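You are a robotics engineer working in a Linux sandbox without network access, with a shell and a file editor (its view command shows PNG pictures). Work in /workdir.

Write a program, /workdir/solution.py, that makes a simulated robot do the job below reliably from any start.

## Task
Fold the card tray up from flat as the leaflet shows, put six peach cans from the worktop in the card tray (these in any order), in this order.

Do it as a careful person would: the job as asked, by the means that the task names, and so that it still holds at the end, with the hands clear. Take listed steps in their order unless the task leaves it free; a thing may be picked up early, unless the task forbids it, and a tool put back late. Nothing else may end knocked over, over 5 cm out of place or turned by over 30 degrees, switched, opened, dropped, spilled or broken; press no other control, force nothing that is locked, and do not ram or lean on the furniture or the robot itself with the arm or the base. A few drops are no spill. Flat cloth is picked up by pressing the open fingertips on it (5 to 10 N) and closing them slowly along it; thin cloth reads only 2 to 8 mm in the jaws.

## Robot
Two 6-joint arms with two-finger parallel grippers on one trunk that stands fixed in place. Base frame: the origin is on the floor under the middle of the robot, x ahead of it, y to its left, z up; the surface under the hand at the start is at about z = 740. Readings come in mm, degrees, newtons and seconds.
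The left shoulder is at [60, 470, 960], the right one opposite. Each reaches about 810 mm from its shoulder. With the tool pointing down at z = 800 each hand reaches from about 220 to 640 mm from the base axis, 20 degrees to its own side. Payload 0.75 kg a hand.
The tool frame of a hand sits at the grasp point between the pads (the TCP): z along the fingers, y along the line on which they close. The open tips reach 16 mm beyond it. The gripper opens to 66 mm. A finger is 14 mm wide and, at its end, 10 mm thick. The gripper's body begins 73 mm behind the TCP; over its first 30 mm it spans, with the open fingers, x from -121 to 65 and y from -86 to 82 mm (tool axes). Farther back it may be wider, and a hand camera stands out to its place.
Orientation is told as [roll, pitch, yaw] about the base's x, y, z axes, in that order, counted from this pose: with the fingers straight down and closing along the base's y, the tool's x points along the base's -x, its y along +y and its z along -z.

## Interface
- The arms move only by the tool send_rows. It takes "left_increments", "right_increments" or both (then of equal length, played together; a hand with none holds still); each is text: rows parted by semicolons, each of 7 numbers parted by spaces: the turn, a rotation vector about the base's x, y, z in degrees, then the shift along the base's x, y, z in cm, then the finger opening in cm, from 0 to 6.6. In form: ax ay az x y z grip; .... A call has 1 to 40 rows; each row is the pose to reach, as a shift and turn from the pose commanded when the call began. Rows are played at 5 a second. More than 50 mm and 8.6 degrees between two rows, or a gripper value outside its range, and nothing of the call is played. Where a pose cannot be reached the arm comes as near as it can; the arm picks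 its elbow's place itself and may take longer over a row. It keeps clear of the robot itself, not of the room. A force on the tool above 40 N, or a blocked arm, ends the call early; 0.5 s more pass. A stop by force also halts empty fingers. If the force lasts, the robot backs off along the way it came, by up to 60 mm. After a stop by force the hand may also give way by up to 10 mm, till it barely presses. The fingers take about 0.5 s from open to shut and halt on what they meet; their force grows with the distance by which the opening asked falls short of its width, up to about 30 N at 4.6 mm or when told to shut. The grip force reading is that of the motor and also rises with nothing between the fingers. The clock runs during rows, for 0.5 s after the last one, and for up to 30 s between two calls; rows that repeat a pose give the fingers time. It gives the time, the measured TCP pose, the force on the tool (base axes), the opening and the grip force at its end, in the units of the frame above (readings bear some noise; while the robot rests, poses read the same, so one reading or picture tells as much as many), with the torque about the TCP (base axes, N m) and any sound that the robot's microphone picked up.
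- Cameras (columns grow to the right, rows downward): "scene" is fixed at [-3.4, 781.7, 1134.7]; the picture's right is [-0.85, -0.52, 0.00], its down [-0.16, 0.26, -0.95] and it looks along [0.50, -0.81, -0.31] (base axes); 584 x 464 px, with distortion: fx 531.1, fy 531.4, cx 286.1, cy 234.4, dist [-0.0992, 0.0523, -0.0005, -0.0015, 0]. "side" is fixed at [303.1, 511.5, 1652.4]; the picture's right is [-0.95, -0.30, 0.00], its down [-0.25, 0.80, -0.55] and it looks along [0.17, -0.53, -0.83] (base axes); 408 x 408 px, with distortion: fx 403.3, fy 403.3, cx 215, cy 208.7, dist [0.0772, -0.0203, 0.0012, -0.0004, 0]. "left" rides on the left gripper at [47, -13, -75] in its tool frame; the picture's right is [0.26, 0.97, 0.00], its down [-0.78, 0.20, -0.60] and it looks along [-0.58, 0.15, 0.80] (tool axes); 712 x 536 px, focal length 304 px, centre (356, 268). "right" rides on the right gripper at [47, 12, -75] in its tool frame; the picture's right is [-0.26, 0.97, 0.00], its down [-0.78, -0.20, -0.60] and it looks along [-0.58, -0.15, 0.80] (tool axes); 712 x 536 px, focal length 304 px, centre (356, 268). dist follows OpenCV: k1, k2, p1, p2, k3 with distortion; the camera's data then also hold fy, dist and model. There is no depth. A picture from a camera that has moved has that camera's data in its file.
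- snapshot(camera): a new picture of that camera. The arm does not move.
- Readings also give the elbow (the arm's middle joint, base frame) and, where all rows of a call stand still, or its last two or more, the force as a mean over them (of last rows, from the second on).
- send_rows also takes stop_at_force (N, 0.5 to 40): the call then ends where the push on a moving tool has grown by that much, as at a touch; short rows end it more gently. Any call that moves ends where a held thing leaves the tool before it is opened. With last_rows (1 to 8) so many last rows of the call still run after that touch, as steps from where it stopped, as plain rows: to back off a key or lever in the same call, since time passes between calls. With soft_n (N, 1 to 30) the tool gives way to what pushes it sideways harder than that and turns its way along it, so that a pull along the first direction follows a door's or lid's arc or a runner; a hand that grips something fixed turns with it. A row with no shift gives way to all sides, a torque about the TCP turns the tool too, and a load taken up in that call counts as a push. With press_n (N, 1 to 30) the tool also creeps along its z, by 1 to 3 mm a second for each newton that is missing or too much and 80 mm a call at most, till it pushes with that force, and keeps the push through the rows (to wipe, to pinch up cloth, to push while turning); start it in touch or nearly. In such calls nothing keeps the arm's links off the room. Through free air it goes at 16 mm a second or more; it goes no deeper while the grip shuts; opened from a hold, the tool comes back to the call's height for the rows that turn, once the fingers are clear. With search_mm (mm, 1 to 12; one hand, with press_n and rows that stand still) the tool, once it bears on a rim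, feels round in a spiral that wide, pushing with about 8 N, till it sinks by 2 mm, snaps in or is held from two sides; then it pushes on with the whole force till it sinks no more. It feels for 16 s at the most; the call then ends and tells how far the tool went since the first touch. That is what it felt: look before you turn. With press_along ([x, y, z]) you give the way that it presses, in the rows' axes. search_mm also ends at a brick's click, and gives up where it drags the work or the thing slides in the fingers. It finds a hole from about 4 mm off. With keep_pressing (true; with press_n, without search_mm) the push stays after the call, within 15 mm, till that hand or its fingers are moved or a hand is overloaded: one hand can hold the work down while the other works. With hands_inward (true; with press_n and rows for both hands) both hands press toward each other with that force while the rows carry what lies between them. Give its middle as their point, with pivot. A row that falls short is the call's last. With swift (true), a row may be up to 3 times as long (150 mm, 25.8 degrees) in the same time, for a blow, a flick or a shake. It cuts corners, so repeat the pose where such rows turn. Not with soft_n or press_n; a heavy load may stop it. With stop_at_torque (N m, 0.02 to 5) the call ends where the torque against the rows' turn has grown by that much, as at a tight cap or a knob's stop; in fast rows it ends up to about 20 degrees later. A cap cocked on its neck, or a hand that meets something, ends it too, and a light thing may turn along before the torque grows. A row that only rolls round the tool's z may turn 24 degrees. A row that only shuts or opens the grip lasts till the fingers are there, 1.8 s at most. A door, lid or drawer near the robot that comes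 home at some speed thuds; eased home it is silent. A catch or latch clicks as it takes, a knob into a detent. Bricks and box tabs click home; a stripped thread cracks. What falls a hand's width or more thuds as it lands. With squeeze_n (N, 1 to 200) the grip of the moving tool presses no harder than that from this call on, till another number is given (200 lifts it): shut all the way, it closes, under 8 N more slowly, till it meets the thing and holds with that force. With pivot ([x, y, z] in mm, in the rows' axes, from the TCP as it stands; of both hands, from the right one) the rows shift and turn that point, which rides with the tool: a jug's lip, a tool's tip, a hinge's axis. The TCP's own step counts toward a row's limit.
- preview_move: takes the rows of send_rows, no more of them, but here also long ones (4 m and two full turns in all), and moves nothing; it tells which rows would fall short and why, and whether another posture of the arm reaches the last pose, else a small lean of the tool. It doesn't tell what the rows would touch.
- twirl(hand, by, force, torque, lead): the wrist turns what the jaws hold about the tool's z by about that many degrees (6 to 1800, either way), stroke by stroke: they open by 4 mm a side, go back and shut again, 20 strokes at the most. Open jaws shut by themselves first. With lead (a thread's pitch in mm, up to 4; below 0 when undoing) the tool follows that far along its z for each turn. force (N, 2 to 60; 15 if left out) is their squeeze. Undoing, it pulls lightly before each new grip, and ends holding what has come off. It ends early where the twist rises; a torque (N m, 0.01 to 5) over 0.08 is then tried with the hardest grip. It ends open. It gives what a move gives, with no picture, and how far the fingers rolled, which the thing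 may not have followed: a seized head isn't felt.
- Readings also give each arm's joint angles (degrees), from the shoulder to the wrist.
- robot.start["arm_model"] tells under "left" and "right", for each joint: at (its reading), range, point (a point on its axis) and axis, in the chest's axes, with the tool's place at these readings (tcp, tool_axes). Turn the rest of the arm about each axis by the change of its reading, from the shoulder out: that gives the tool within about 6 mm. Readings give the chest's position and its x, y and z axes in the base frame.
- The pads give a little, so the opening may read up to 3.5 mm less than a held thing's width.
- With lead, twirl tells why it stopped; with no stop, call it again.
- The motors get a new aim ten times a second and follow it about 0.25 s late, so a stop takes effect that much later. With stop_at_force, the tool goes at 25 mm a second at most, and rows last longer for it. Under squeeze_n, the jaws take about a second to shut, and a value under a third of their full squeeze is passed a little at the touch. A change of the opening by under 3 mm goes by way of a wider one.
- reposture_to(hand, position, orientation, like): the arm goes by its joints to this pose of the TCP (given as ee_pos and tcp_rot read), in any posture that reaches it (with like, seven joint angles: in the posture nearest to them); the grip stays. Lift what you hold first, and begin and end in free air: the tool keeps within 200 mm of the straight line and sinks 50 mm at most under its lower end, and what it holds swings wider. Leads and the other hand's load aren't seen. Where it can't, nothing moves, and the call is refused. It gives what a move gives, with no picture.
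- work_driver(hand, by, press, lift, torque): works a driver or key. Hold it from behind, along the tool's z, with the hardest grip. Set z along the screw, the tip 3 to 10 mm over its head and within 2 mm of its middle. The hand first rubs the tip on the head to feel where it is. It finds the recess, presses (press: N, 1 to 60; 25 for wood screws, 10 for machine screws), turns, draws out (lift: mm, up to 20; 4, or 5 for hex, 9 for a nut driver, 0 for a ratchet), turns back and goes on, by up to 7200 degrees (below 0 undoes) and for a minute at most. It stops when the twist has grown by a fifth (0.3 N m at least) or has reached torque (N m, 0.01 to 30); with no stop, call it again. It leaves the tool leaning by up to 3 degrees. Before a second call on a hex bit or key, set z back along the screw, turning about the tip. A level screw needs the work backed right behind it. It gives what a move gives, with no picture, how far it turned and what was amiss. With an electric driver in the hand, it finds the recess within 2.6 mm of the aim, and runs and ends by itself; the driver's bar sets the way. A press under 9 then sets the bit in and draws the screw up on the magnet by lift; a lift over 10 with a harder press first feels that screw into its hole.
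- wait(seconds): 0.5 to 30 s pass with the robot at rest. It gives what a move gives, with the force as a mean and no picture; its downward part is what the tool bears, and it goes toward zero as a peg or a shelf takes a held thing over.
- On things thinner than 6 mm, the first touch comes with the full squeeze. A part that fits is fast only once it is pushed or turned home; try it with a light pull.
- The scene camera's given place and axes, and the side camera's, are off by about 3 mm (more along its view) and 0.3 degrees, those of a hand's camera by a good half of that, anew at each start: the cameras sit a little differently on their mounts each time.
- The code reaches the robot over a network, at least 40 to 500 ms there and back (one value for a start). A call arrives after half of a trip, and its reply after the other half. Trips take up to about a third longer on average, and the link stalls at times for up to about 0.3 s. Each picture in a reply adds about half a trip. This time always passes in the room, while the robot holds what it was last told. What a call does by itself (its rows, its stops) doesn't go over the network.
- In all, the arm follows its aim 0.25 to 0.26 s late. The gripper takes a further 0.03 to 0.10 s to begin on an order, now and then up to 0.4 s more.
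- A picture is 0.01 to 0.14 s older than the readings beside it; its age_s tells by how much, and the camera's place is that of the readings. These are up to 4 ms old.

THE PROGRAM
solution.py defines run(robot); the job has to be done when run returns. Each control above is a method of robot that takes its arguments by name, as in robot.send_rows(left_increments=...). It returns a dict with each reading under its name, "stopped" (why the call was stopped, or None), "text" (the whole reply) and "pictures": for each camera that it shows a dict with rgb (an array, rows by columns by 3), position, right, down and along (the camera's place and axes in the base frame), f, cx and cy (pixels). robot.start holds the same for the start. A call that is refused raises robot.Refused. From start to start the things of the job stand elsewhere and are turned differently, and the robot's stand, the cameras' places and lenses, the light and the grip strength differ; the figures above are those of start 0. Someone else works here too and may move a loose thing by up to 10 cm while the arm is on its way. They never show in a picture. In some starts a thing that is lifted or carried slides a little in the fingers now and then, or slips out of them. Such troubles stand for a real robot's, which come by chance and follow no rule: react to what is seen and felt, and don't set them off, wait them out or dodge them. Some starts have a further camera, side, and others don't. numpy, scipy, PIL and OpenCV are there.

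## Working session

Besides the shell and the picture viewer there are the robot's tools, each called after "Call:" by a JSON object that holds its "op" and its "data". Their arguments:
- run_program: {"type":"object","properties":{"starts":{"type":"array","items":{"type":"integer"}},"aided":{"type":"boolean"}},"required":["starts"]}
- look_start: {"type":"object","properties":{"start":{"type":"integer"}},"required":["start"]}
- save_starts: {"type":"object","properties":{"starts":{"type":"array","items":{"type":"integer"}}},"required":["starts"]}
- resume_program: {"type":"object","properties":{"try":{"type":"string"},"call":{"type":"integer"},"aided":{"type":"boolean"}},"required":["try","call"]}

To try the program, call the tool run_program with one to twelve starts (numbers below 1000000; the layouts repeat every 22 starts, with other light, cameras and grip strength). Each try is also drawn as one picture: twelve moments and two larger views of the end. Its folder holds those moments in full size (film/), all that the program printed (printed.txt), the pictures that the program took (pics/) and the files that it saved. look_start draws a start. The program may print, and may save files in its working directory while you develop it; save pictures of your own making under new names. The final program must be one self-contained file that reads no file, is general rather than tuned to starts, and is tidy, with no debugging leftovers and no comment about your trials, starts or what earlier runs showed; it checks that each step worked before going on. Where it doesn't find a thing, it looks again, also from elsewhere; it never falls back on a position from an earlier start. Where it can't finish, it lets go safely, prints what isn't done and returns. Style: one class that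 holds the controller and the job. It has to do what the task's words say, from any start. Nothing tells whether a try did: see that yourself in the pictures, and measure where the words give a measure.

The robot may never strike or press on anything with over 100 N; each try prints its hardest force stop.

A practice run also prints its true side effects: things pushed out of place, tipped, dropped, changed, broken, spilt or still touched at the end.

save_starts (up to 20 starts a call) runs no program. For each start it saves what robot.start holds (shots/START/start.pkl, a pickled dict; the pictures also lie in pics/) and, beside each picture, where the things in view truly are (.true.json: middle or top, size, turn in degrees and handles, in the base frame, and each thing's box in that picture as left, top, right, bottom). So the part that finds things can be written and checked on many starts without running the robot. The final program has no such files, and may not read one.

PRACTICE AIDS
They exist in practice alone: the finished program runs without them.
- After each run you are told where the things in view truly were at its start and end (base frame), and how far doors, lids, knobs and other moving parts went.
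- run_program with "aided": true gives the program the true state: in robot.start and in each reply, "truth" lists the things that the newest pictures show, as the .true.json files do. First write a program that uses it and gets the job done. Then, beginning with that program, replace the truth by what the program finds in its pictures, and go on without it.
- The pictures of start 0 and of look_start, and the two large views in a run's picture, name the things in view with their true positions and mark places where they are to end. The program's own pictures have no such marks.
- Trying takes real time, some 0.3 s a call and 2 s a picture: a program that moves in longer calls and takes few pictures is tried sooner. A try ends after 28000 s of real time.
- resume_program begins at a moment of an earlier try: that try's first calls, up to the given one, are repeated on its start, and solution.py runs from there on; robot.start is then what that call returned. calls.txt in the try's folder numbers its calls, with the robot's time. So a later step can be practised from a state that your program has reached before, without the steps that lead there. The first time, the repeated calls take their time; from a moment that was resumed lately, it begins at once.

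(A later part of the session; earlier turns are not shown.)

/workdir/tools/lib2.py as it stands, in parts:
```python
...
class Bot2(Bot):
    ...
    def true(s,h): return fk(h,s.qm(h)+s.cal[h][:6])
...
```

```bash
cd /workdir
cat tools/lay.py; python3 tools/lay.py; python3 - <<'E'
import json,glob
for f in sorted(glob.glob('/workdir/shots/3/pics/*.true.json'))[:1]:
    print(f); d=json.load(open(f)); print(type(d)); 
    for t in (d if isinstance(d,list) else d.get('things',d)): print(str(t)[:260])
E
```

```text
import sys,json,glob,pickle; sys.path.insert(0,'/workdir/tools')
from all import *
def truth(n):
    T={}
    for f in glob.glob(f'/workdir/shots/{n}/pics/*.true.json'):
        d=json.load(open(f))
        for t in (d if isinstance(d,list) else d['things']): T[t['name'],tuple(t.get('centre',t.get('top')))]=t
    tray=[t for t in T.values() if t['name']=='card tray'][0]
    return np.array([*tray['centre'][:2],(tray['yaw']+180)%180-90]),np.array([t['centre'][:2] for t in T.values() if t['name']=='peach can'])
def rect(pic,z=740,res=3):
    X,Y=np.meshgrid(np.arange(900,120,-res),np.arange(520,-520,-res),indexing='ij'); P=np.stack([X,Y,0*X+z],-1).astype(float)
    cam=TrayJob.given_camera(pic); px=project(pic,cam,P).astype(np.float32)
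    return cv2.remap(pic['rgb'],px[...,0],px[...,1],cv2.INTER_LINEAR)
if __name__=='__main__':
    ims=[]
    for n in range(22):
        st=pickle.load(open(f'/workdir/shots/{n}/start.pkl','rb')); tr,cans=truth(n)
        im=(255*(rect(st['pictures']['side'])[...,::-1]/255.)**.6).astype(np.uint8).copy()
        uv=lambda p:(int((520-p[1])/3),int((900-p[0])/3))
        R=turn('z',tr[2])[:2,:2]
        for pn in PANELS.values(): cv2.polylines(im,[np.array([uv(tr[:2]+R@p) for p in pn[3]])],True,(255,255,0))
        for c in cans: cv2.circle(im,uv(c),9,(0,255,0),1)
        cv2.putText(im,str(n),(4,18),0,.7,(0,255,255),2); ims.append(im)
        print(n,tr,' '.join('(%d,%d)'%tuple(R.T@(c-tr[:2])) for c in cans[np.argsort(cans[:,1])]))
    ims+=[ims[0]*0]*2
    cv2.imwrite('/workdir/v/a.png',np.vstack([np.hstack(ims[i:i+4]) for i in range(0,24,4)]))
0 [486. -35.  -8.] (-76,-328) (-8,-293) (134,-254) (13,338) (-74,354) (-160,344)
1 [392. -11. -29.] (81,-330) (258,-182) (136,-242) (-195,219) (-133,278) (-48,358)
2 [374. -47.  13.] (-29,-265) (123,-298) (-115,-240) (6,302) (111,331) (232,343)
3 [488.  52.  -8.] (-64,-408) (23,-375) (131,-356) (-62,246) (25,265) (-159,260)
4 [513. -46.   7.] (-151,-336) (0,-277) (-108,-260) (35,310) (169,303) (-41,335)
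5 [395. -16.  17.] (-185,-283) (116,-324) (-86,-258) (21,311) (190,276) (120,330)
6 [428. -63.  13.] (79,-343) (-34,-279) (-108,-223) (101,282) (8,304) (245,260)
7 [496.  26.  -1.] (-116,-380) (-34,-342) (59,-320) (140,245) (-141,247) (-42,287)
8 [440. -47.   3.] (-3,-310) (168,-301) (-87,-274) (237,265) (35,292) (-44,311)
9 [405. -49.  10.] (-152,-274) (117,-299) (-50,-264) (206,260) (67,324) (-17,357)
10 [394. -21.  -5.] (-107,-373) (112,-339) (-62,-285) (51,258) (-50,258) (-151,273)
11 [497. -76.  30.] (-63,-310) (-169,-212) (-224,-133) (279,149) (113,300) (41,355)
12 [477.  -9.  17.] (-150,-302) (82,-332) (-52,-285) (111,258) (30,301) (291,249)
13 [440. -53. -18.] (60,-288) (154,-255) (-42,-302) (31,317) (-136,323) (-226,337)
14 [407.  50.  -4.] (-60,-398) (24,-355) (118,-337) (188,196) (-119,217) (-23,275)
15 [426. -37.   8.] (-162,-325) (-71,-315) (71,-310) (-69,313) (19,308) (194,283)
16 [438.  41. -42.] (126,-396) (258,-255) (164,-325) (-269,63) (-221,146) (-333,122)
17 [414.  36. -31.] (253,-274) (175,-309) (73,-326) (76,266) (-221,168) (-148,229)
18 [458. -38.  12.] (38,-341) (-142,-295) (-63,-307) (221,225) (65,264) (-8,353)
19 [495.  -4.   1.] (-86,-309) (96,-302) (5,-277) (-68,266) (179,321) (-54,359)
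20 [501.  -2.   1.] (89,-364) (-48,-355) (-129,-343) (165,247) (-122,264) (-40,265)
21 [454.  61.  -2.] (92,-371) (-26,-358) (-125,-345) (111,233) (-57,258) (-154,258)
/workdir/shots/3/pics/000_left.true.json
<class 'dict'>
{'name': 'card tray', 'centre': [488.0, 52.0, 741.0], 'size': [226.0, 153.0, 3.0], 'yaw': -98.0, 'tilt': 0, 'foot_top_z': [740.0, 743.0], 'box': [151, 123, 350, 289]}
{'name': 'peach can', 'centre': [367.0, -344.0, 785.0], 'size': [53.0, 53.0, 90.0], 'yaw': -121.0, 'tilt': 0, 'foot_top_z': [740.0, 830.0]}
{'name': 'card tray inside', 'top': [492.0, 52.0, 743.0], 'size': [182.0, 126.0], 'yaw': -98.0}
{'name': 'peach can', 'centre': [460.0, 305.0, 785.0], 'size': [53.0, 53.0, 90.0], 'yaw': -105.0, 'tilt': 0, 'foot_top_z': [740.0, 830.0], 'box': [417, 232, 455, 301]}
{'name': 'peach can', 'centre': [569.0, -319.0, 785.0], 'size': [53.0, 53.0, 90.0], 'yaw': -101.0, 'tilt': 0, 'foot_top_z': [740.0, 830.0]}
{'name': 'peach can', 'centre': [366.0, 332.0, 785.0], 'size': [53.0, 53.0, 90.0], 'yaw': -140.0, 'tilt': 0, 'foot_top_z': [740.0, 830.0], 'box': [467, 168, 543, 240]}
{'name': 'peach can', 'centre': [550.0, 311.0, 785.0], 'size': [53.0, 53.0, 90.0], 'yaw': -45.0, 'tilt': 0, 'foot_top_z': [740.0, 830.0], 'box': [398, 283, 443, 349]}
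{'name': 'peach can', 'centre': [459.0, -323.0, 785.0], 'size': [53.0, 53.0, 90.0], 'yaw': -60.0, 'tilt': 0, 'foot_top_z': [740.0, 830.0]}
{'name': 'card tray left front ear', 'centre': [408.0, 210.0, 741.0], 'handles': [[417.0, 239.0, 741.0]], 'moves': 'turns', 'axis': [0.99, -0.15, 0.0], 'pivot': [401.0, 176.0, 741.0], 'now': 0.0, 'shut_open': [90.0, 0.0], 'box': [348, 164, 412, 219]}
{'name': 'card tray front wall', 'centre': [386.0, 67.0, 741.0], 'moves': 'turns', 'axis': [0.15, 0.99, 0.0], 'pivot': [412.0, 63.0, 741.0], 'now': 0.0, 'shut_open': [90.0, 0.0], 'box': [156, 70, 366, 201]}
{'name': 'card tray right front ear', 'centre': [366.0, -76.0, 741.0], 'handles': [[366.0, -106.0, 741.0]], 'moves': 'turns', 'axis': [-0.99, 0.15, 0.0], 'pivot': [369.0, -41.0, 741.0], 'now': 0.0, 'shut_open': [90.0, 0.0], 'box': [75, 53, 158, 122]}
{'name': 'card tray left outer wall', 'centre': [508.0, 191.0, 742.0], 'moves': 'turns', 'axis': [0.99, -0.15, 0.0], 'pivot': [505.0, 164.0, 741.0], 'now': 0.0, 'shut_open': [90.0, 0.0], 'box': [310, 202, 389, 300]}
{'name': 'card tray left wall top', 'centre': [513.0, 220.0, 742.0], 'moves': 'turns', 'axis': [0.99, -0.15, 0.0], 'pivot': [512.0, 217.0, 742.0], 'now': -0.0, 'shut_open': [90.0, 0.0], 'box': [344, 219, 392, 299]}
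{'name': 'card tray left inner wall', 'centre': [517.0, 249.0, 741.0], 'handles': [[520.0, 267.0, 741.0]], 'moves': 'turns', 'axis': [0.99, -0.15, 0.0], 'pivot': [513.0, 223.0, 742.0], 'now': -0.0, 'shut_open': [90.0, 0.0], 'box': [348, 221, 424, 307]}
{'name': 'card tray right wall top', 'centre': [463.0, -116.0, 741.0], 'moves': 'turns', 'axis': [-0.99, 0.15, 0.0], 'pivot': [463.0, -112.0, 741.0], 'now': 0.0, 'shut_open': [90.0, 0.0], 'box': [89, 101, 101, 183]}
{'name': 'card tray right inner wall', 'centre': [459.0, -145.0, 741.0], 'handles': [[456.0, -163.0, 741.0]], 'moves': 'turns', 'axis': [-0.99, 0.15, 0.0], 'pivot': [462.0, -119.0, 741.0], 'now': 0.0, 'shut_open': [90.0, 0.0], 'box': [30, 80, 95, 187]}
```

View /workdir/v/a.png

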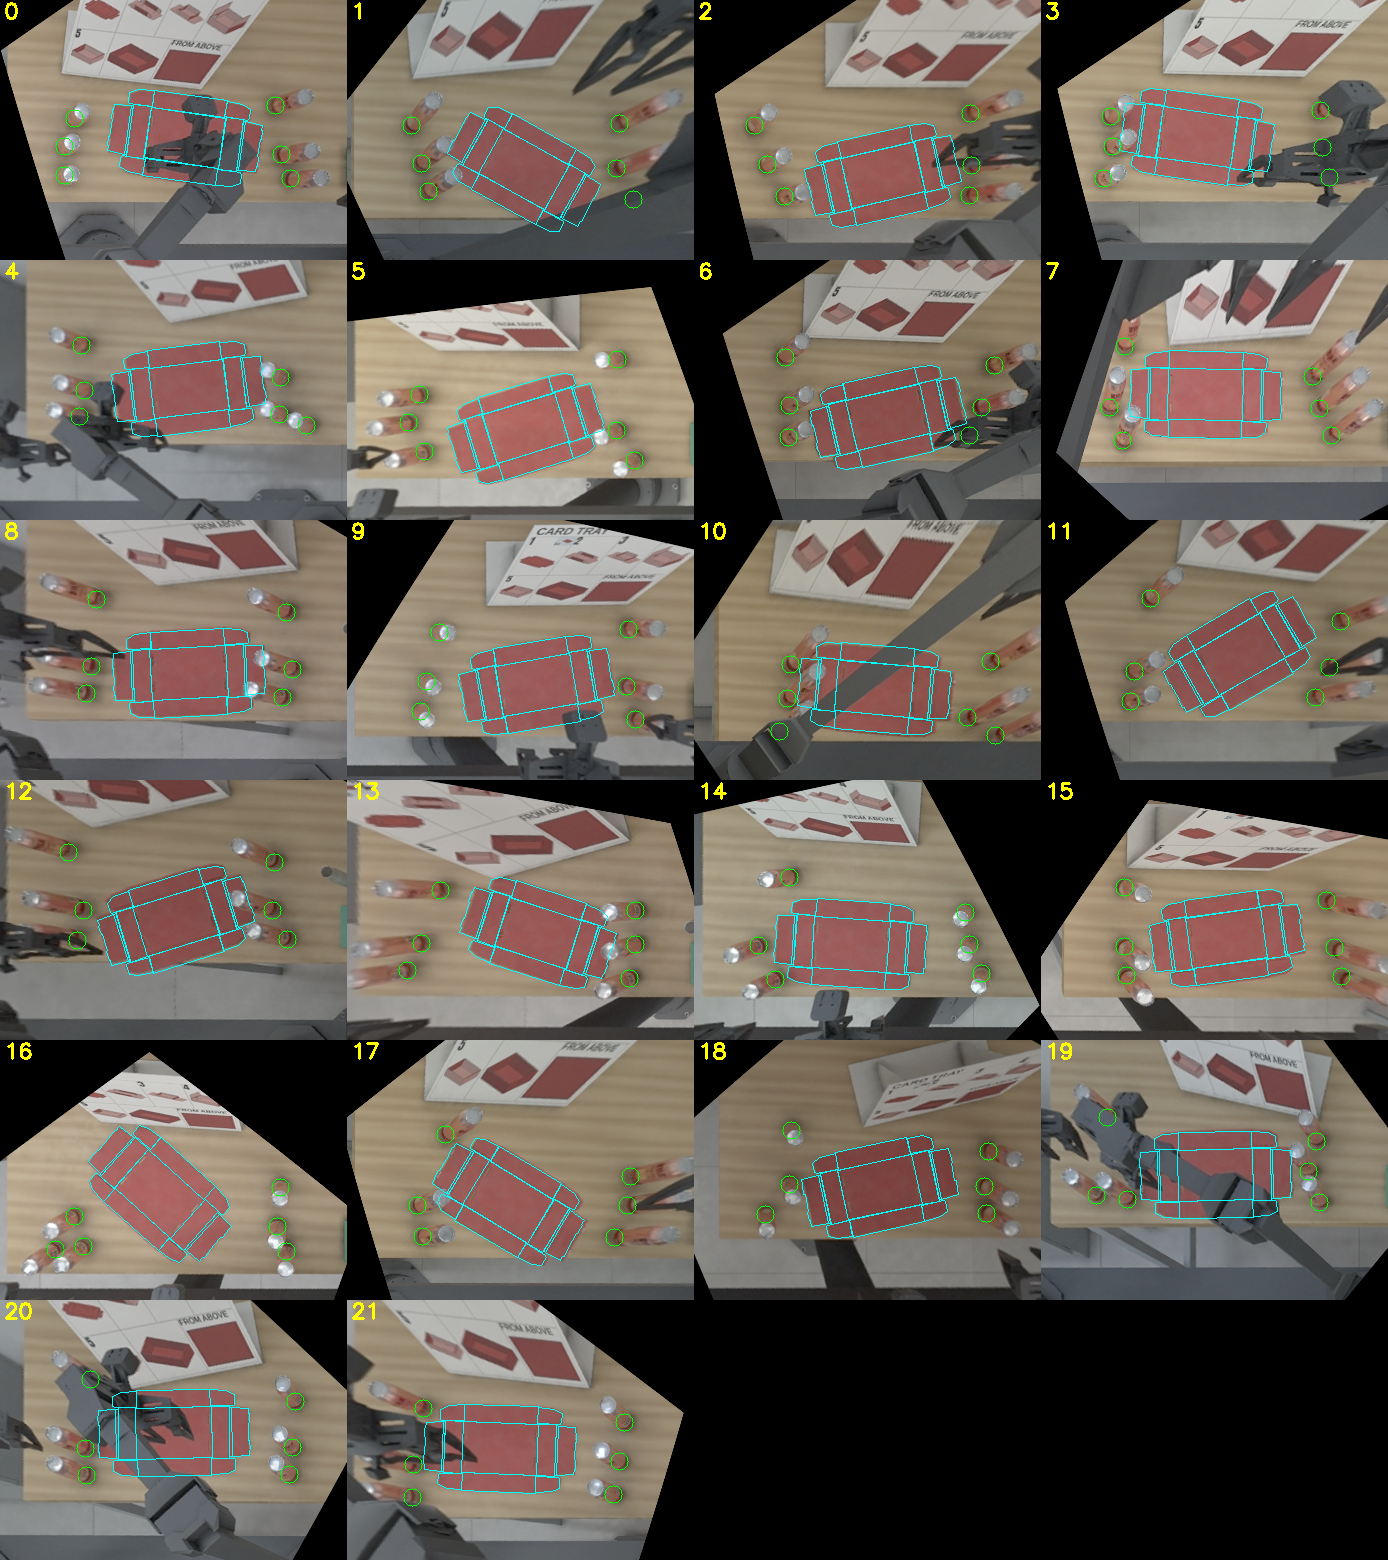

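```bash
cd /workdir; ls; wc -l tools/*.py; cat tools/core.py
```

```text
exp
mk.sh
pics
runs
shots
solution.py
start0
tools
v
   767 tools/all.py
   865 tools/alldev.py
    18 tools/cal.py
    30 tools/cal2.py
   221 tools/core.py
    13 tools/crop.py
    98 tools/dev.py
    34 tools/err.py
    43 tools/finger.py
    23 tools/geo.py
    25 tools/idfit.py
   324 tools/job_base.py
   222 tools/job_fold.py
    21 tools/kfit.py
    26 tools/lay.py
   109 tools/lib.py
    42 tools/lib2.py
    14 tools/mont.py
     9 tools/plot.py
    17 tools/rect.py
    81 tools/shape.py
    11 tools/sum.py
     8 tools/t1.py
  3021 total
from collections import namedtuple

import cv2
import numpy as np
from scipy.ndimage import map_coordinates
from scipy.spatial.transform import Rotation

SIDE = {"left": 1, "right": -1}
HAND = {1: "left", -1: "right"}

# Arm: waist, shoulder, elbow, forearm roll, wrist pitch, wrist roll.
Q_LOW = np.array([-175.0, -104, 2, -175, -105, -175])
Q_HIGH = np.array([175.0, 70, 178, 175, 126, 175])
FRICTION = np.array([0.17, 1.2, 0.45, 0.1, 0.25, 0.1])  # degrees by which a joint trails
SAG = np.array([0, 1.285, 0.59, 4.5, 2.5, 0])  # degrees per metre of weighted lever
STIFFNESS = np.array([2.7, 4.2, 4.0, 1.2, 2.2, 0.5])  # N m per degree
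TOOL_DOWN = np.diag([-1.0, 1, -1])
WRIST_TO_TOOL = np.array([[0, 0, 1.0], [0, 1, 0], [-1, 0, 0]])
TIP = np.array([0, 0, 15.0])  # middle of the shut fingertips, tool frame
TIP_HALF_WIDTH, TIP_THICKNESS = 5.3, 7.0
FINGER_OUTLINE = np.array([[13.18, 14.31, -10.3], [9.25, -0.31, 14.56],
                           [-0.67, -0.6, 13.9], [-12.81, 2.77, -19.74]])

# Blank, lying flat: x across it, y along it, origin under its middle.
CARD = 3.0
WALL_X, WALL_EDGE = 76.5, 129.5
EAR_Y, END_Y, TOP_Y, INNER_Y, INNER_EDGE = 110.0, 113.3, 166.6, 173.3, 224.4

# Places in the vector of unknowns.
ARM = {"left": 0, "right": 17}  # joint offsets 6, stand 5, camera mount 6
FIXED = {"scene": 34, "side": 40}
SHAKE, TRAY, FOLDS = 46, 52, 58


def turn(axis, degrees):
    c, s = np.cos(np.radians(degrees)), np.sin(np.radians(degrees))
    return np.array({"x": [[1, 0, 0], [0, c, -s], [0, s, c]],
                     "y": [[c, 0, s], [0, 1, 0], [-s, 0, c]],
                     "z": [[c, -s, 0], [s, c, 0], [0, 0, 1]]}[axis])


def to_vector(matrix):
    return np.degrees(Rotation.from_matrix(matrix).as_rotvec())


def to_matrix(vector):
    return Rotation.from_rotvec(np.radians(vector)).as_matrix()


def from_angles(a):
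    return turn("z", a[2]) @ turn("y", a[1]) @ turn("x", a[0]) @ TOOL_DOWN


def unit(v):
    return np.asarray(v, float) / np.linalg.norm(v)


def wrap(degrees):
    return (degrees + 180) % 360 - 180


def tool_axes(along, closing):
    """Tool axes from the way the fingers point and the line on which they close."""
    z = unit(along)
    y = unit(closing - z * (z @ closing))
    return np.column_stack([np.cross(y, z), y, z])


def shoulder(hand):
    return np.array([60.0, 470 * SIDE[hand], 960])


def links(hand, q):
    """Axes of the upper arm, the forearm, the rolled forearm and the wrist."""
    s = SIDE[hand]
    upper = turn("z", -s * q[0]) @ turn("y", q[1])
    fore = upper @ turn("y", q[2] - 90)
    rolled = fore @ turn("x", -s * q[3])
    return upper, fore, rolled, rolled @ turn("y", q[4]) @ turn("x", -s * q[5])


def forward(hand, q):
    upper, fore, _, wrist = links(hand, q)
    p = shoulder(hand) + upper @ [60, 0, 300] + 300 * fore[:, 0] + 199.7 * wrist[:, 0]
    return p, wrist @ WRIST_TO_TOOL


def inverse(hand, p, axes, near=None):
    """Joint angles for a tool pose, or None if it lies beyond reach."""
    s, upper, crook = SIDE[hand], np.hypot(60, 300), np.degrees(np.arctan2(60, 300))
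    w = p - 199.7 * axes[:, 2] - shoulder(hand)
    cos = (w @ w - upper ** 2 - 300 ** 2) / (2 * upper * 300)
    if abs(cos) > 1:
        return None
    bend = np.arccos(cos)
    lean = np.arctan2(np.hypot(w[0], w[1]), w[2]) - np.arctan2(300 * np.sin(bend), upper + 300 * cos)
    q = [-s * np.degrees(np.arctan2(w[1], w[0])), np.degrees(lean) - crook, np.degrees(bend) + crook]
    m = (turn("z", -s * q[0]) @ turn("y", q[1] + q[2] - 90)).T @ axes @ WRIST_TO_TOOL.T
    a, b, c = np.degrees([np.arctan2(m[1, 0], -m[2, 0]), np.arccos(np.clip(m[0, 0], -1, 1)),
                          np.arctan2(m[0, 1], m[0, 2])])
    both = [np.array(q + [-s * a, b, -s * c]), np.array(q + [wrap(180 - s * a), -b, wrap(180 - s * c)])]
    return both[0] if near is None else min(both, key=lambda o: np.abs(o - near).sum())


def joint_room(q):
    """Degrees left to the nearest joint limit or to a stretched elbow."""
    return -99 if q is None else min((q - Q_LOW).min(), (Q_HIGH - q).min(), q[2] - 22)


def sag(hand, q):
    upper, fore, rolled, wrist = links(hand, q)
    elbow, arm, tool = upper @ [60, 0, 300], 300 * fore[:, 0], 100 * wrist[:, 0]
    levers = np.array([0 * arm, 3 * elbow + 2 * arm + tool, 2 * arm + tool, tool, tool, 0 * arm])
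    about = np.array([upper[:, 1]] * 3 + [-SIDE[hand] * fore[:, 0]] + [rolled[:, 1]] * 2)
    return SAG * (np.cross(levers, [0, 0, -1e-3]) * about).sum(1)


def give(hand, q, push):
    """Degrees by which the joints yield when the fingertips push with this force."""
    p, axes = forward(hand, q)
    moved = [forward(hand, q + d) for d in np.eye(6) * 0.01]
    return np.array([(b + a @ TIP - p - axes @ TIP) @ push for b, a in moved]) / np.radians(10) / STIFFNESS


def hand_balls(row):
    """Balls (middle, radius) that cover a gripper in this pose."""
    balls = [(0, s * (row.grip / 2 + 3.5 + 0.29 * d), 15 - d, 5 + 0.2 * d) for s in (1, -1) for d in (4, 15, 28, 43, 60, 78)]
    balls += [(0, y, -90, 23) for y in (-63, -32, 0, 32, 63)]
    balls += [(42, 0, -85, 32), (-96, 0, -110, 32), (-55, 0, -112, 26), (0, 0, -130, 42), (0, 0, -185, 42)]
    balls = np.array(balls)
    return row.p + balls[:, :3] @ row.axes.T, balls[:, 3]


def gap_between(one, other):
    (a, size_a), (b, size_b) = hand_balls(one), hand_balls(other)
    return (np.linalg.norm(a[:, None] - b, axis=2) - size_a[:, None] - size_b).min()


def make_panels():
    """name: (parent, point on the crease, crease axis, outline, cut edges), all as lying flat."""
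    def mirrored(half, axis):
        flip = [-1, 1] if axis == "x" else [1, -1]
        return np.array(half + [np.multiply(p, flip) for p in half[::-1]], float)

    base = mirrored([(WALL_X, -END_Y), (WALL_X, END_Y)], "x")
    wall = mirrored([(WALL_X, EAR_Y), (WALL_EDGE, EAR_Y)], "y")
    ear = np.array([(127.5, EAR_Y), (124.3, 157.7), (111.7, 182.5), (83.5, 182.5), (79.5, 178.5), (79.5, EAR_Y)])
    outer = mirrored([(78, END_Y), (78, TOP_Y)], "x")
    top = mirrored([(74, TOP_Y), (74, INNER_Y)], "x")
    inner = mirrored([(74, INNER_Y), (70.9, INNER_EDGE), (55.5, INNER_EDGE), (53.5, 227.3), (27.5, 227.3),
                      (25.5, INNER_EDGE)], "x")
    panels = {("base",): (None, None, None, base, [])}
    for s in (1, -1):
        panels["wall", s] = (("base",), [s * WALL_X, 0], [0, -s, 0], wall * [s, 1], [1])
    for s in (1, -1):
        for k in (1, -1):
            panels["ear", k, s] = (("wall", k), [0, s * EAR_Y], [s, 0, 0], ear * [k, s], [0, 1, 2, 4])
        panels["outer", s] = (("base",), [0, s * END_Y], [s, 0, 0], outer * [1, s], [0, 2])
        panels["top", s] = (("outer", s), [0, s * TOP_Y], [s, 0, 0], top * [1, s], [])
        panels["inner", s] = (("top", s), [0, s * INNER_Y], [s, 0, 0], inner * [1, s], [0, 1, 5, 9, 10])
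    return panels


PANELS = make_panels()
FOLD = {name: FOLDS + i for i, name in enumerate(list(PANELS)[1:])}


def make_edge_points():
    """Points along the cut edges: panel number, place and outward direction."""
    found = []
    for number, (_, _, _, outline, cuts) in enumerate(PANELS.values()):
        for i in cuts:
            a, b = outline[i], outline[i + 1]
            length, way = np.linalg.norm(b - a), unit(b - a)
            out = np.array([way[1], -way[0]])
            out *= np.sign(out @ (a - outline.mean(0)))
            found += [(number, *(a + way * t), 0, *out, 0) for t in np.linspace(3, length - 3, int(length / 4))]
    found = np.array(found)
    return found[:, 0].astype(int), found[:, 1:4], found[:, 4:]


EDGE_PANEL, EDGE_POINT, EDGE_OUT = make_edge_points()


def place_panels(x):
    """For each panel the axes and the origin that carry its flat middle plane into the room."""
    axes = to_matrix([x[TRAY + 3], x[TRAY + 4], 0]) @ turn("z", x[TRAY + 5])
    placed = {("base",): (axes, x[TRAY:TRAY + 3] + axes[:, 2] * CARD / 2)}
    for name, index in FOLD.items():
        parent, point, axis = PANELS[name][:3]
        (axes, origin), point = placed[parent], np.array([*point, 0.0])
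        fold = turn("x", axis[0] * x[index]) if axis[0] else turn("y", axis[1] * x[index])
        placed[name] = (axes @ fold, origin + axes @ (point - fold @ point))
    return placed


def project(pic, camera, points):
    d = (points - camera[0]) @ camera[1]
    depth = np.maximum(d[..., 2], 1)
    u, v = d[..., 0] / depth, d[..., 1] / depth
    if "dist" in pic:
        k1, k2, p1, p2, k3 = pic["dist"]
        r = np.minimum(u * u + v * v, 1)
        grow = 1 + r * (k1 + r * (k2 + r * k3))
        u, v = u * grow + 2 * p1 * u * v + p2 * (r + 2 * u * u), v * grow + p1 * (r + 2 * v * v) + 2 * p2 * u * v
    return np.stack([pic["f"] * u + pic["cx"] - 0.5, pic.get("fy", pic["f"]) * v + pic["cy"] - 0.5], -1)


def sample(image, pixels, outside=np.nan):
    return map_coordinates(image, [pixels[..., 1], pixels[..., 0]], order=1, cval=outside)


Row = namedtuple("Row", "p axes grip push", defaults=[None] * 4)  # TCP, tool axes, opening, force to exert


class Unfinished(Exception):
    """A step could not be done."""


class Interrupted(Exception):
    """A move was stopped on its way."""
```

```bash
cd /workdir; cat tools/job_base.py
```

```text
class TrayJob:
    """Folds the card tray and fills it with the cans."""

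    def __init__(self, robot):
        self.robot = robot
        self.reading = robot.start
        self.commanded = {h: self.read_pose(h) for h in SIDE}
        self.aim = {h: Row(*self.read_pose(h), 66.0, np.zeros(3)) for h in SIDE}
        self.driven = {h: self.read_joints(h) for h in SIDE}
        self.heading = {h: np.zeros(6) for h in SIDE}
        self.adrift = set(SIDE)
        self.mount = {}
        for hand in SIDE:
            pic, (p, axes) = robot.start["pictures"][hand], self.read_pose(hand)
            self.mount[hand] = (axes.T @ (pic["position"] - p), axes.T @ self.given_camera(pic)[1])
        arm = [1.5] * 6 + [2.5] * 3 + [0.3] * 2 + [1.7] * 3 + [0.2] * 3
        fixed = [4.0] * 3 + [0.35] * 3
        self.x = np.zeros(FOLDS + len(FOLD))
        self.x[TRAY + 2] = 740
        self.cov = np.diag(np.square(arm * 2 + fixed * 2 + [1] * 6 + [10, 10, 1, 0.05, 0.05, 3] + [0.1] * len(FOLD)))

    # ------------------------------------------------------------------ moving

    def read_pose(self, hand):
        return np.array(self.reading[hand + "_ee_pos"], float), from_angles(self.reading[hand + "_tcp_rot"])

    def read_joints(self, hand, pose=None):
        rough = np.delete(np.array(self.reading[hand + "_joint angles"], float), 2)
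        q = inverse(hand, *(pose or self.read_pose(hand)), near=rough)
        return rough if q is None else q

    def true_tool(self, hand, q, x=None):
        """Where the tool really is when the joints read q."""
        error = (self.x if x is None else x)[ARM[hand]:]
        p, axes = forward(hand, q + error[:6])
        tilt = to_matrix([*error[9:11], 0])
        return shoulder(hand) + error[6:9] + tilt @ (p - shoulder(hand)), tilt @ axes

    def joints_for(self, hand, p, axes, near=None):
        """The joint readings at which the tool really has this pose."""
        error = self.x[ARM[hand]:]
        tilt = to_matrix([*error[9:11], 0])
        q = inverse(hand, shoulder(hand) + tilt.T @ (p - shoulder(hand) - error[6:9]), tilt.T @ axes, near)
        return None if q is None else q - error[:6]

    def tool(self, hand):
        return self.true_tool(hand, self.read_joints(hand))

    def call(self, control, **arguments):
        reply = getattr(self.robot, control)(**arguments)
        if "left_ee_pos" in reply:
            self.reading = reply
        return reply

    def take_up(self, hand, position, angles):
        """Send an arm to an absolute pose; from then on its commanded pose is known."""
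        self.call("reposture_to", hand=hand, position=list(position), orientation=list(angles))
        self.commanded[hand] = (np.array(position, float), from_angles(angles))
        self.adrift.discard(hand)
        self.rest_aim(hand)

    def rest_aim(self, hand):
        self.aim[hand] = Row(*self.tool(hand), self.aim[hand].grip, np.zeros(3))
        self.driven[hand] = self.read_joints(hand)

    def line(self, hand, stops, step=20.0, swing=5.0, start=None):
        """Rows along straight lines through stops; what a stop leaves out stays as it is."""
        a, rows = start or self.aim[hand], []
        for stop in stops:
            b = Row(*[old if new is None else new for old, new in zip(a, Row(*stop))])
            b = b._replace(p=np.asarray(b.p, float), push=np.asarray(b.push, float))
            change = to_vector(b.axes @ a.axes.T)
            n = int(np.ceil(max(np.linalg.norm(b.p - a.p) / step, np.linalg.norm(change) / swing,
                                np.linalg.norm(b.push - a.push) / 8, 0.5) - 1e-6))
            rows += [Row(a.p + (b.p - a.p) * t, to_matrix(change * t) @ a.axes, b.grip, a.push + (b.push - a.push) * t)
                     for t in np.arange(1, n + 1) / n]
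            a = b
        return rows

    def swing(self, hand, p, axes, grip=None, start=None):
        """Rows that take the arm to a pose evenly in its joints."""
        a = start or self.aim[hand]
        q0 = self.joints_for(hand, a.p, a.axes, self.read_joints(hand))
        q1 = self.joints_for(hand, np.asarray(p, float), axes)
        if joint_room(q1) < 0:
            raise Unfinished(f"the {hand} arm cannot reach {np.round(p)}")
        fine = [self.true_tool(hand, q) for q in np.linspace(q0, q1, 9)]
        size = max(max(np.linalg.norm(u[0] - v[0]) / 28, np.linalg.norm(to_vector(u[1] @ v[1].T)) / 7)
                   for u, v in zip(fine, fine[1:]))
        path = np.linspace(q0, q1, int(8 * size) + 2)[1:]
        return [Row(*self.true_tool(hand, q), a.grip if grip is None else grip, np.zeros(3)) for q in path]

    def commands_for(self, hand, rows):
        """Poses to command so that the soft, sticking joints follow the rows."""
        out = []
        for row in rows:
            q = self.joints_for(hand, row.p, row.axes, self.driven[hand])
            if joint_room(q) < 0:
                raise Unfinished(f"the {hand} arm cannot reach {np.round(row.p)}")
            q = q + give(hand, q, row.push) if row.push.any() else q
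            self.heading[hand] = np.clip(self.heading[hand] + (q - self.driven[hand]) / 0.08, -1, 1)
            if row.push[2] < -10:
                self.heading[hand][1] = 1
            out.append(Row(*forward(hand, q + FRICTION * self.heading[hand] - sag(hand, q)), row.grip, np.zeros(3)))
            self.driven[hand] = q
        self.aim[hand] = rows[-1]
        return out

    def least_gap(self, paths):
        """How near the hands would come to each other."""
        both = [paths.get(h) or [self.aim[h]] for h in SIDE]
        return min(gap_between(*(rows[min(i, len(rows) - 1)] for rows in both)) for i in range(max(map(len, both))))

    def play(self, paths, **options):
        """Play rows of one hand or of both together."""
        if self.least_gap(paths) < min(0, self.least_gap({}) - 1):
            raise Interrupted("the hands would meet")
        count = max(len(rows) for rows in paths.values())
        paths = {h: self.commands_for(h, rows + rows[-1:] * (count - len(rows))) for h, rows in paths.items()}
        fine = {h: [Row(*self.commanded[h], 0, np.zeros(3))] for h in paths}
        for i in range(count):
            steps = {h: (fine[h][-1], paths[h][i]) for h in paths}
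            n = max(len(self.line(h, [b], 48, 8.3, a)) for h, (a, b) in steps.items())
            for h, (a, b) in steps.items():
                change = to_vector(b.axes @ a.axes.T)
                fine[h] += [b._replace(p=a.p + (b.p - a.p) * k / n, axes=to_matrix(change * k / n) @ a.axes)
                            for k in range(1, n + 1)]
        for first in range(1, len(next(iter(fine.values()))), 40):
            texts = {}
            for hand, rows in fine.items():
                p0, axes0 = self.commanded[hand]
                numbers = [[*to_vector(row.axes @ axes0.T), *(row.p - p0) / 10, row.grip / 10]
                           for row in rows[first:first + 40]]
                texts[hand + "_increments"] = ";".join(" ".join(f"{v:.3f}" for v in row) for row in numbers)
                self.commanded[hand] = rows[first:first + 40][-1][:2]
            reply = self.call("send_rows", **texts, **options)
            if reply["stopped"] or "out of reach" in reply["text"]:
                for hand in paths:
                    q = self.read_joints(hand)
                    self.commanded[hand] = forward(hand, q - sag(hand, q))
                    self.rest_aim(hand)
                    self.adrift.add(hand)
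                raise Interrupted(reply["stopped"] or "out of reach")

    def move(self, hand, p=None, axes=None, grip=None, push=None, step=20.0, swing=5.0, hold=0, **options):
        rows = self.line(hand, [(p, axes, grip, push)], step, swing)
        return self.play({hand: rows + rows[-1:] * hold}, **options)

    # ------------------------------------------------------------------ seeing

    @staticmethod
    def given_camera(pic):
        return np.asarray(pic["position"], float), np.column_stack([pic["right"], pic["down"], pic["along"]])

    def prepare(self, name, pic):
        """Add what the fits need to a picture."""
        rgb = cv2.GaussianBlur(pic["rgb"].astype(np.float32), (0, 0), 0.7)
        pic = dict(pic, name=name, light=rgb.max(-1), red=(rgb[..., 0] - rgb[..., 1]) / (rgb[..., 0] + rgb[..., 1] + 20))
        if name in SIDE:
            place, axes = self.given_camera(pic)
            axes = axes @ self.mount[name][1].T
            pic["joints"] = self.read_joints(name, (place - axes @ self.mount[name][0], axes))
            pic["opening"] = self.reading[name + "_grip_width"]
        return pic

    def picture(self, name):
        return self.prepare(name, self.call("snapshot", camera=name)["pictures"][name])

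    def camera_on_tool(self, hand, x):
        error = x[ARM[hand] + 11:]
        return self.mount[hand][0] + error[:3], to_matrix(error[3:6]) @ self.mount[hand][1]

    def camera(self, pic, x=None):
        """The true place and axes of the camera that took a picture."""
        x, name = self.x if x is None else x, pic["name"]
        if name in SIDE:
            p, axes = self.true_tool(name, pic["joints"], x)
            offset, lens = self.camera_on_tool(name, x)
            place, axes = p + axes @ offset, axes @ lens
        else:
            place, axes = self.given_camera(pic)
            place, axes = place + x[FIXED[name]:][:3], to_matrix(x[FIXED[name]:][3:6]) @ axes
        return place + x[SHAKE:SHAKE + 3], to_matrix(x[SHAKE + 3:SHAKE + 6]) @ axes

    def loosen(self, indices, spread):
        self.cov[indices, indices] += np.square(spread)

    def fit_fingers(self, pic):
        """Find how the hand's camera sits on its mount from the outline of the open fingers."""
        hand, points, ways = pic["name"], [], []
        for s in (1, -1):
            corners = FINGER_OUTLINE * [1, s, 1] + [0, s * 33, 0]
            for a, b in zip(corners, corners[1:]):
                points += [a + (b - a) * t for t in np.linspace(0.15, 0.85, 10)]
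                ways += [s * unit(b - a)] * 10
        points, ways, x = np.array(points), np.array(ways), self.x.copy()
        free = ARM[hand] + 11 + np.arange(3)
        for reach in (16, 12, 8, 5, 3):
            pixels = project(pic, self.camera_on_tool(hand, x), points)
            along = project(pic, self.camera_on_tool(hand, x), points + ways) - pixels
            normal = along[:, ::-1] * [-1, 1] / np.linalg.norm(along, axis=1)[:, None]
            t = np.arange(-reach - 1, reach + 1.01, 0.25)
            light = sample(pic["light"], pixels[:, None] + normal[:, None] * t[:, None], 0)
            rise = (light[:, 8:] - light[:, :-8]) * (light[:, :-8] < 70)
            miss, good = t[4:-4][rise.argmax(1)], rise.max(1) > 10
            slopes = np.column_stack([((project(pic, self.camera_on_tool(hand, x), points - d) - pixels) * normal).sum(1)
                                      for d in np.eye(3) * 0.1]) * 10
            step = np.zeros(3)
            for _ in range(8):
                weight = good / (1 + ((miss - slopes @ step) / max(0.5, reach / 4)) ** 2)
                step = np.linalg.solve(slopes.T @ (slopes * weight[:, None]) + np.eye(3) * 0.3,
                                       slopes.T @ (weight * miss) - 0.3 * x[free])
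            x[free] += step
        if weight.mean() > 0.4:
            gain = self.cov[:, free] @ np.linalg.inv(self.cov[np.ix_(free, free)] + np.eye(3) * 0.35 ** 2)
            self.x += gain @ (x[free] - self.x[free])
            self.cov -= gain @ self.cov[free]
        return weight.mean() > 0.4

    def card_edges(self, pic, x, camera):
        """The model's cut edges as the camera sees them: room points, pixels, outward normals, visibility."""
        placed = list(place_panels(x).values())
        axes = np.array([a for a, _ in placed])[EDGE_PANEL]
        points = np.einsum("nij,nj->ni", axes, EDGE_POINT) + np.array([o for _, o in placed])[EDGE_PANEL]
        facing = ((camera[0] - points) * axes[:, :, 2]).sum(1) / np.linalg.norm(camera[0] - points, axis=1)
        points = points + axes[:, :, 2] * np.sign(facing)[:, None] * CARD / 2
        out = np.einsum("nij,nj->ni", axes, EDGE_OUT)
        pixels = project(pic, camera, points)
        along = project(pic, camera, points + np.cross(axes[:, :, 2], out)) - pixels
        normal = along[:, ::-1] * [-1, 1] / (np.linalg.norm(along, axis=1)[:, None] + 1e-9)
        normal *= np.sign(((project(pic, camera, points + out) - pixels) * normal).sum(1))[:, None]
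        seen = (np.abs(facing) > 0.12) & ((points - camera[0]) @ camera[1][:, 2] > 25)
        rays = points - camera[0]
        for number, ((a, origin), panel) in enumerate(zip(placed, PANELS.values())):
            start, way = (camera[0] - origin) @ a, rays @ a
            t = -start[2] / (way[:, 2] + 1e-9)
            hit = start[:2] + way[:, :2] * t[:, None]
            inside = ((hit > panel[3].min(0) - 1.5) & (hit < panel[3].max(0) + 1.5)).all(1)
            seen &= ~(inside & (t > 0) & ((1 - t) * np.abs(way[:, 2]) > 2.5) & (EDGE_PANEL != number))
        return points, pixels, normal, seen

    def edge_slopes(self, pic, x, camera, points, normal):
        """How each unknown shifts each edge point along its normal, in pixels."""
        pixels = project(pic, camera, points)
        pull = np.column_stack([((project(pic, camera, points + d) - pixels) * normal).sum(1)
                                for d in np.eye(3) * 0.01]) * 100
        slopes = np.zeros((len(points), len(x)))
        first, count = (ARM[pic["name"]], 17) if pic["name"] in SIDE else (FIXED[pic["name"]], 6)
        spin = np.radians(np.cross(points - camera[0], pull))
        for i in [*range(first, first + count), *range(SHAKE, SHAKE + 6)]:
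            moved = self.camera(pic, x + 0.01 * (np.arange(len(x)) == i))
            slopes[:, i] = -100 * (pull @ (moved[0] - camera[0]) + spin @ to_vector(moved[1] @ camera[1].T))
        slopes[:, TRAY:TRAY + 3] = pull
        slopes[:, TRAY + 3:TRAY + 6] = np.radians(np.cross(points - x[TRAY:TRAY + 3], pull))
        placed = place_panels(x)
        for number, name in enumerate(PANELS):
            own = EDGE_PANEL == number
            while name in FOLD:
                parent, point, axis = PANELS[name][:3]
                axes, origin = placed[name]
                slopes[own, FOLD[name]] = np.radians(np.cross(points[own] - origin - axes @ [*point, 0], pull[own])) @ (axes @ axis)
                name = parent
        return slopes

    @staticmethod
    def find_edges(pic, pixels, normal, reach):
        """How far along each normal the red of the card ends, and whether it does."""
        far = np.ceil(reach.max())
        t = np.arange(-far - 4, far + 4.01, 0.5)
        spots = pixels[:, None] + normal[:, None] * t[:, None]
        red, light = sample(pic["red"], spots), sample(pic["light"], spots, 0)
        drop = red[:, 6:-10] - red[:, 10:-6]
        clean = (red[:, 2:-14] > 0.28) & (np.minimum(red[:, 16:], red[:, 12:-4]) < 0.24) & (light[:, 16:] > 45)
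        drop = np.where(clean & np.isfinite(drop) & (np.abs(t[8:-8]) <= reach[:, None]), drop, 0)
        best = np.clip((np.minimum(drop, 0.3) * (1 - 0.5 * np.abs(t[8:-8]) / reach[:, None])).argmax(1), 1, drop.shape[1] - 2)
        a, b, c = (drop[np.arange(len(drop)), best + k] for k in (-1, 0, 1))
        return t[8:-8][best] + 0.5 * np.clip((a - c) / (2 * (a - 2 * b + c) - 1e-9), -1, 1), b > 0.05

    def fit_card(self, pic):
        """Update all unknowns from the card's edges in a picture; returns the share of each panel's edges found."""
        shake = np.arange(SHAKE, SHAKE + 6)
        self.x[shake], self.cov[shake], self.cov[:, shake] = 0, 0, 0
        self.loosen(shake, [0.4] * 3 + [0.1] * 3 if pic["name"] in SIDE else 0.01)
        x, prior = self.x.copy(), np.linalg.inv(self.cov)
        height, width = pic["red"].shape
        for scale in (1, 0.7, 0.45, 0.25, 0.12, 0.05, 0, 0):
            camera = self.camera(pic, x)
            points, pixels, normal, seen = self.card_edges(pic, x, camera)
            seen &= ((pixels > 4) & (pixels < [width - 5, height - 5])).all(1)
            if seen.sum() < 8:
                return {}
            slopes = self.edge_slopes(pic, x, camera, points, normal)[seen]
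            doubt = np.sqrt(np.einsum("ni,ij,nj->n", slopes, self.cov, slopes))
            reach = 3 + scale * np.minimum(2.5 * doubt, 70)
            miss, good = self.find_edges(pic, pixels[seen], normal[seen], reach)
            step, noise = np.zeros(len(x)), reach / 4
            for k in range(5):
                weight = good / (1 + ((miss - slopes @ step) / (noise if k else 3 * noise)) ** 2) ** 2 / (1.5 * noise) ** 2
                information = prior + slopes.T @ (slopes * weight[:, None])
                step = np.linalg.solve(information, slopes.T @ (weight * miss) + prior @ (self.x - x))
            x += step
        fits = good & (np.abs(miss) < 1.5)
        if fits.sum() < 8:
            return {}
        self.x, self.cov = x, np.linalg.inv(information)
        return {name: (int(fits[EDGE_PANEL[seen] == i].sum()), int((EDGE_PANEL[seen] == i).sum()))
                for i, name in enumerate(PANELS)}

    def look(self, *names):
        return [self.fit_card(self.picture(name)) for name in names]

    def on_tray(self, x, y, z):
        """A point given in the tray's frame, in the room."""
        return self.x[TRAY:TRAY + 3] + self.tray_axes() @ [x, y, z]

    def tray_axes(self):
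        return turn("z", self.x[TRAY + 5])

    @staticmethod
    def tcp(tip, axes, offset=0.0):
        """Where the TCP is when the fingertip that stands offset along the tool's y is at tip."""
        return tip - axes @ (TIP + [0, offset, 0])
```

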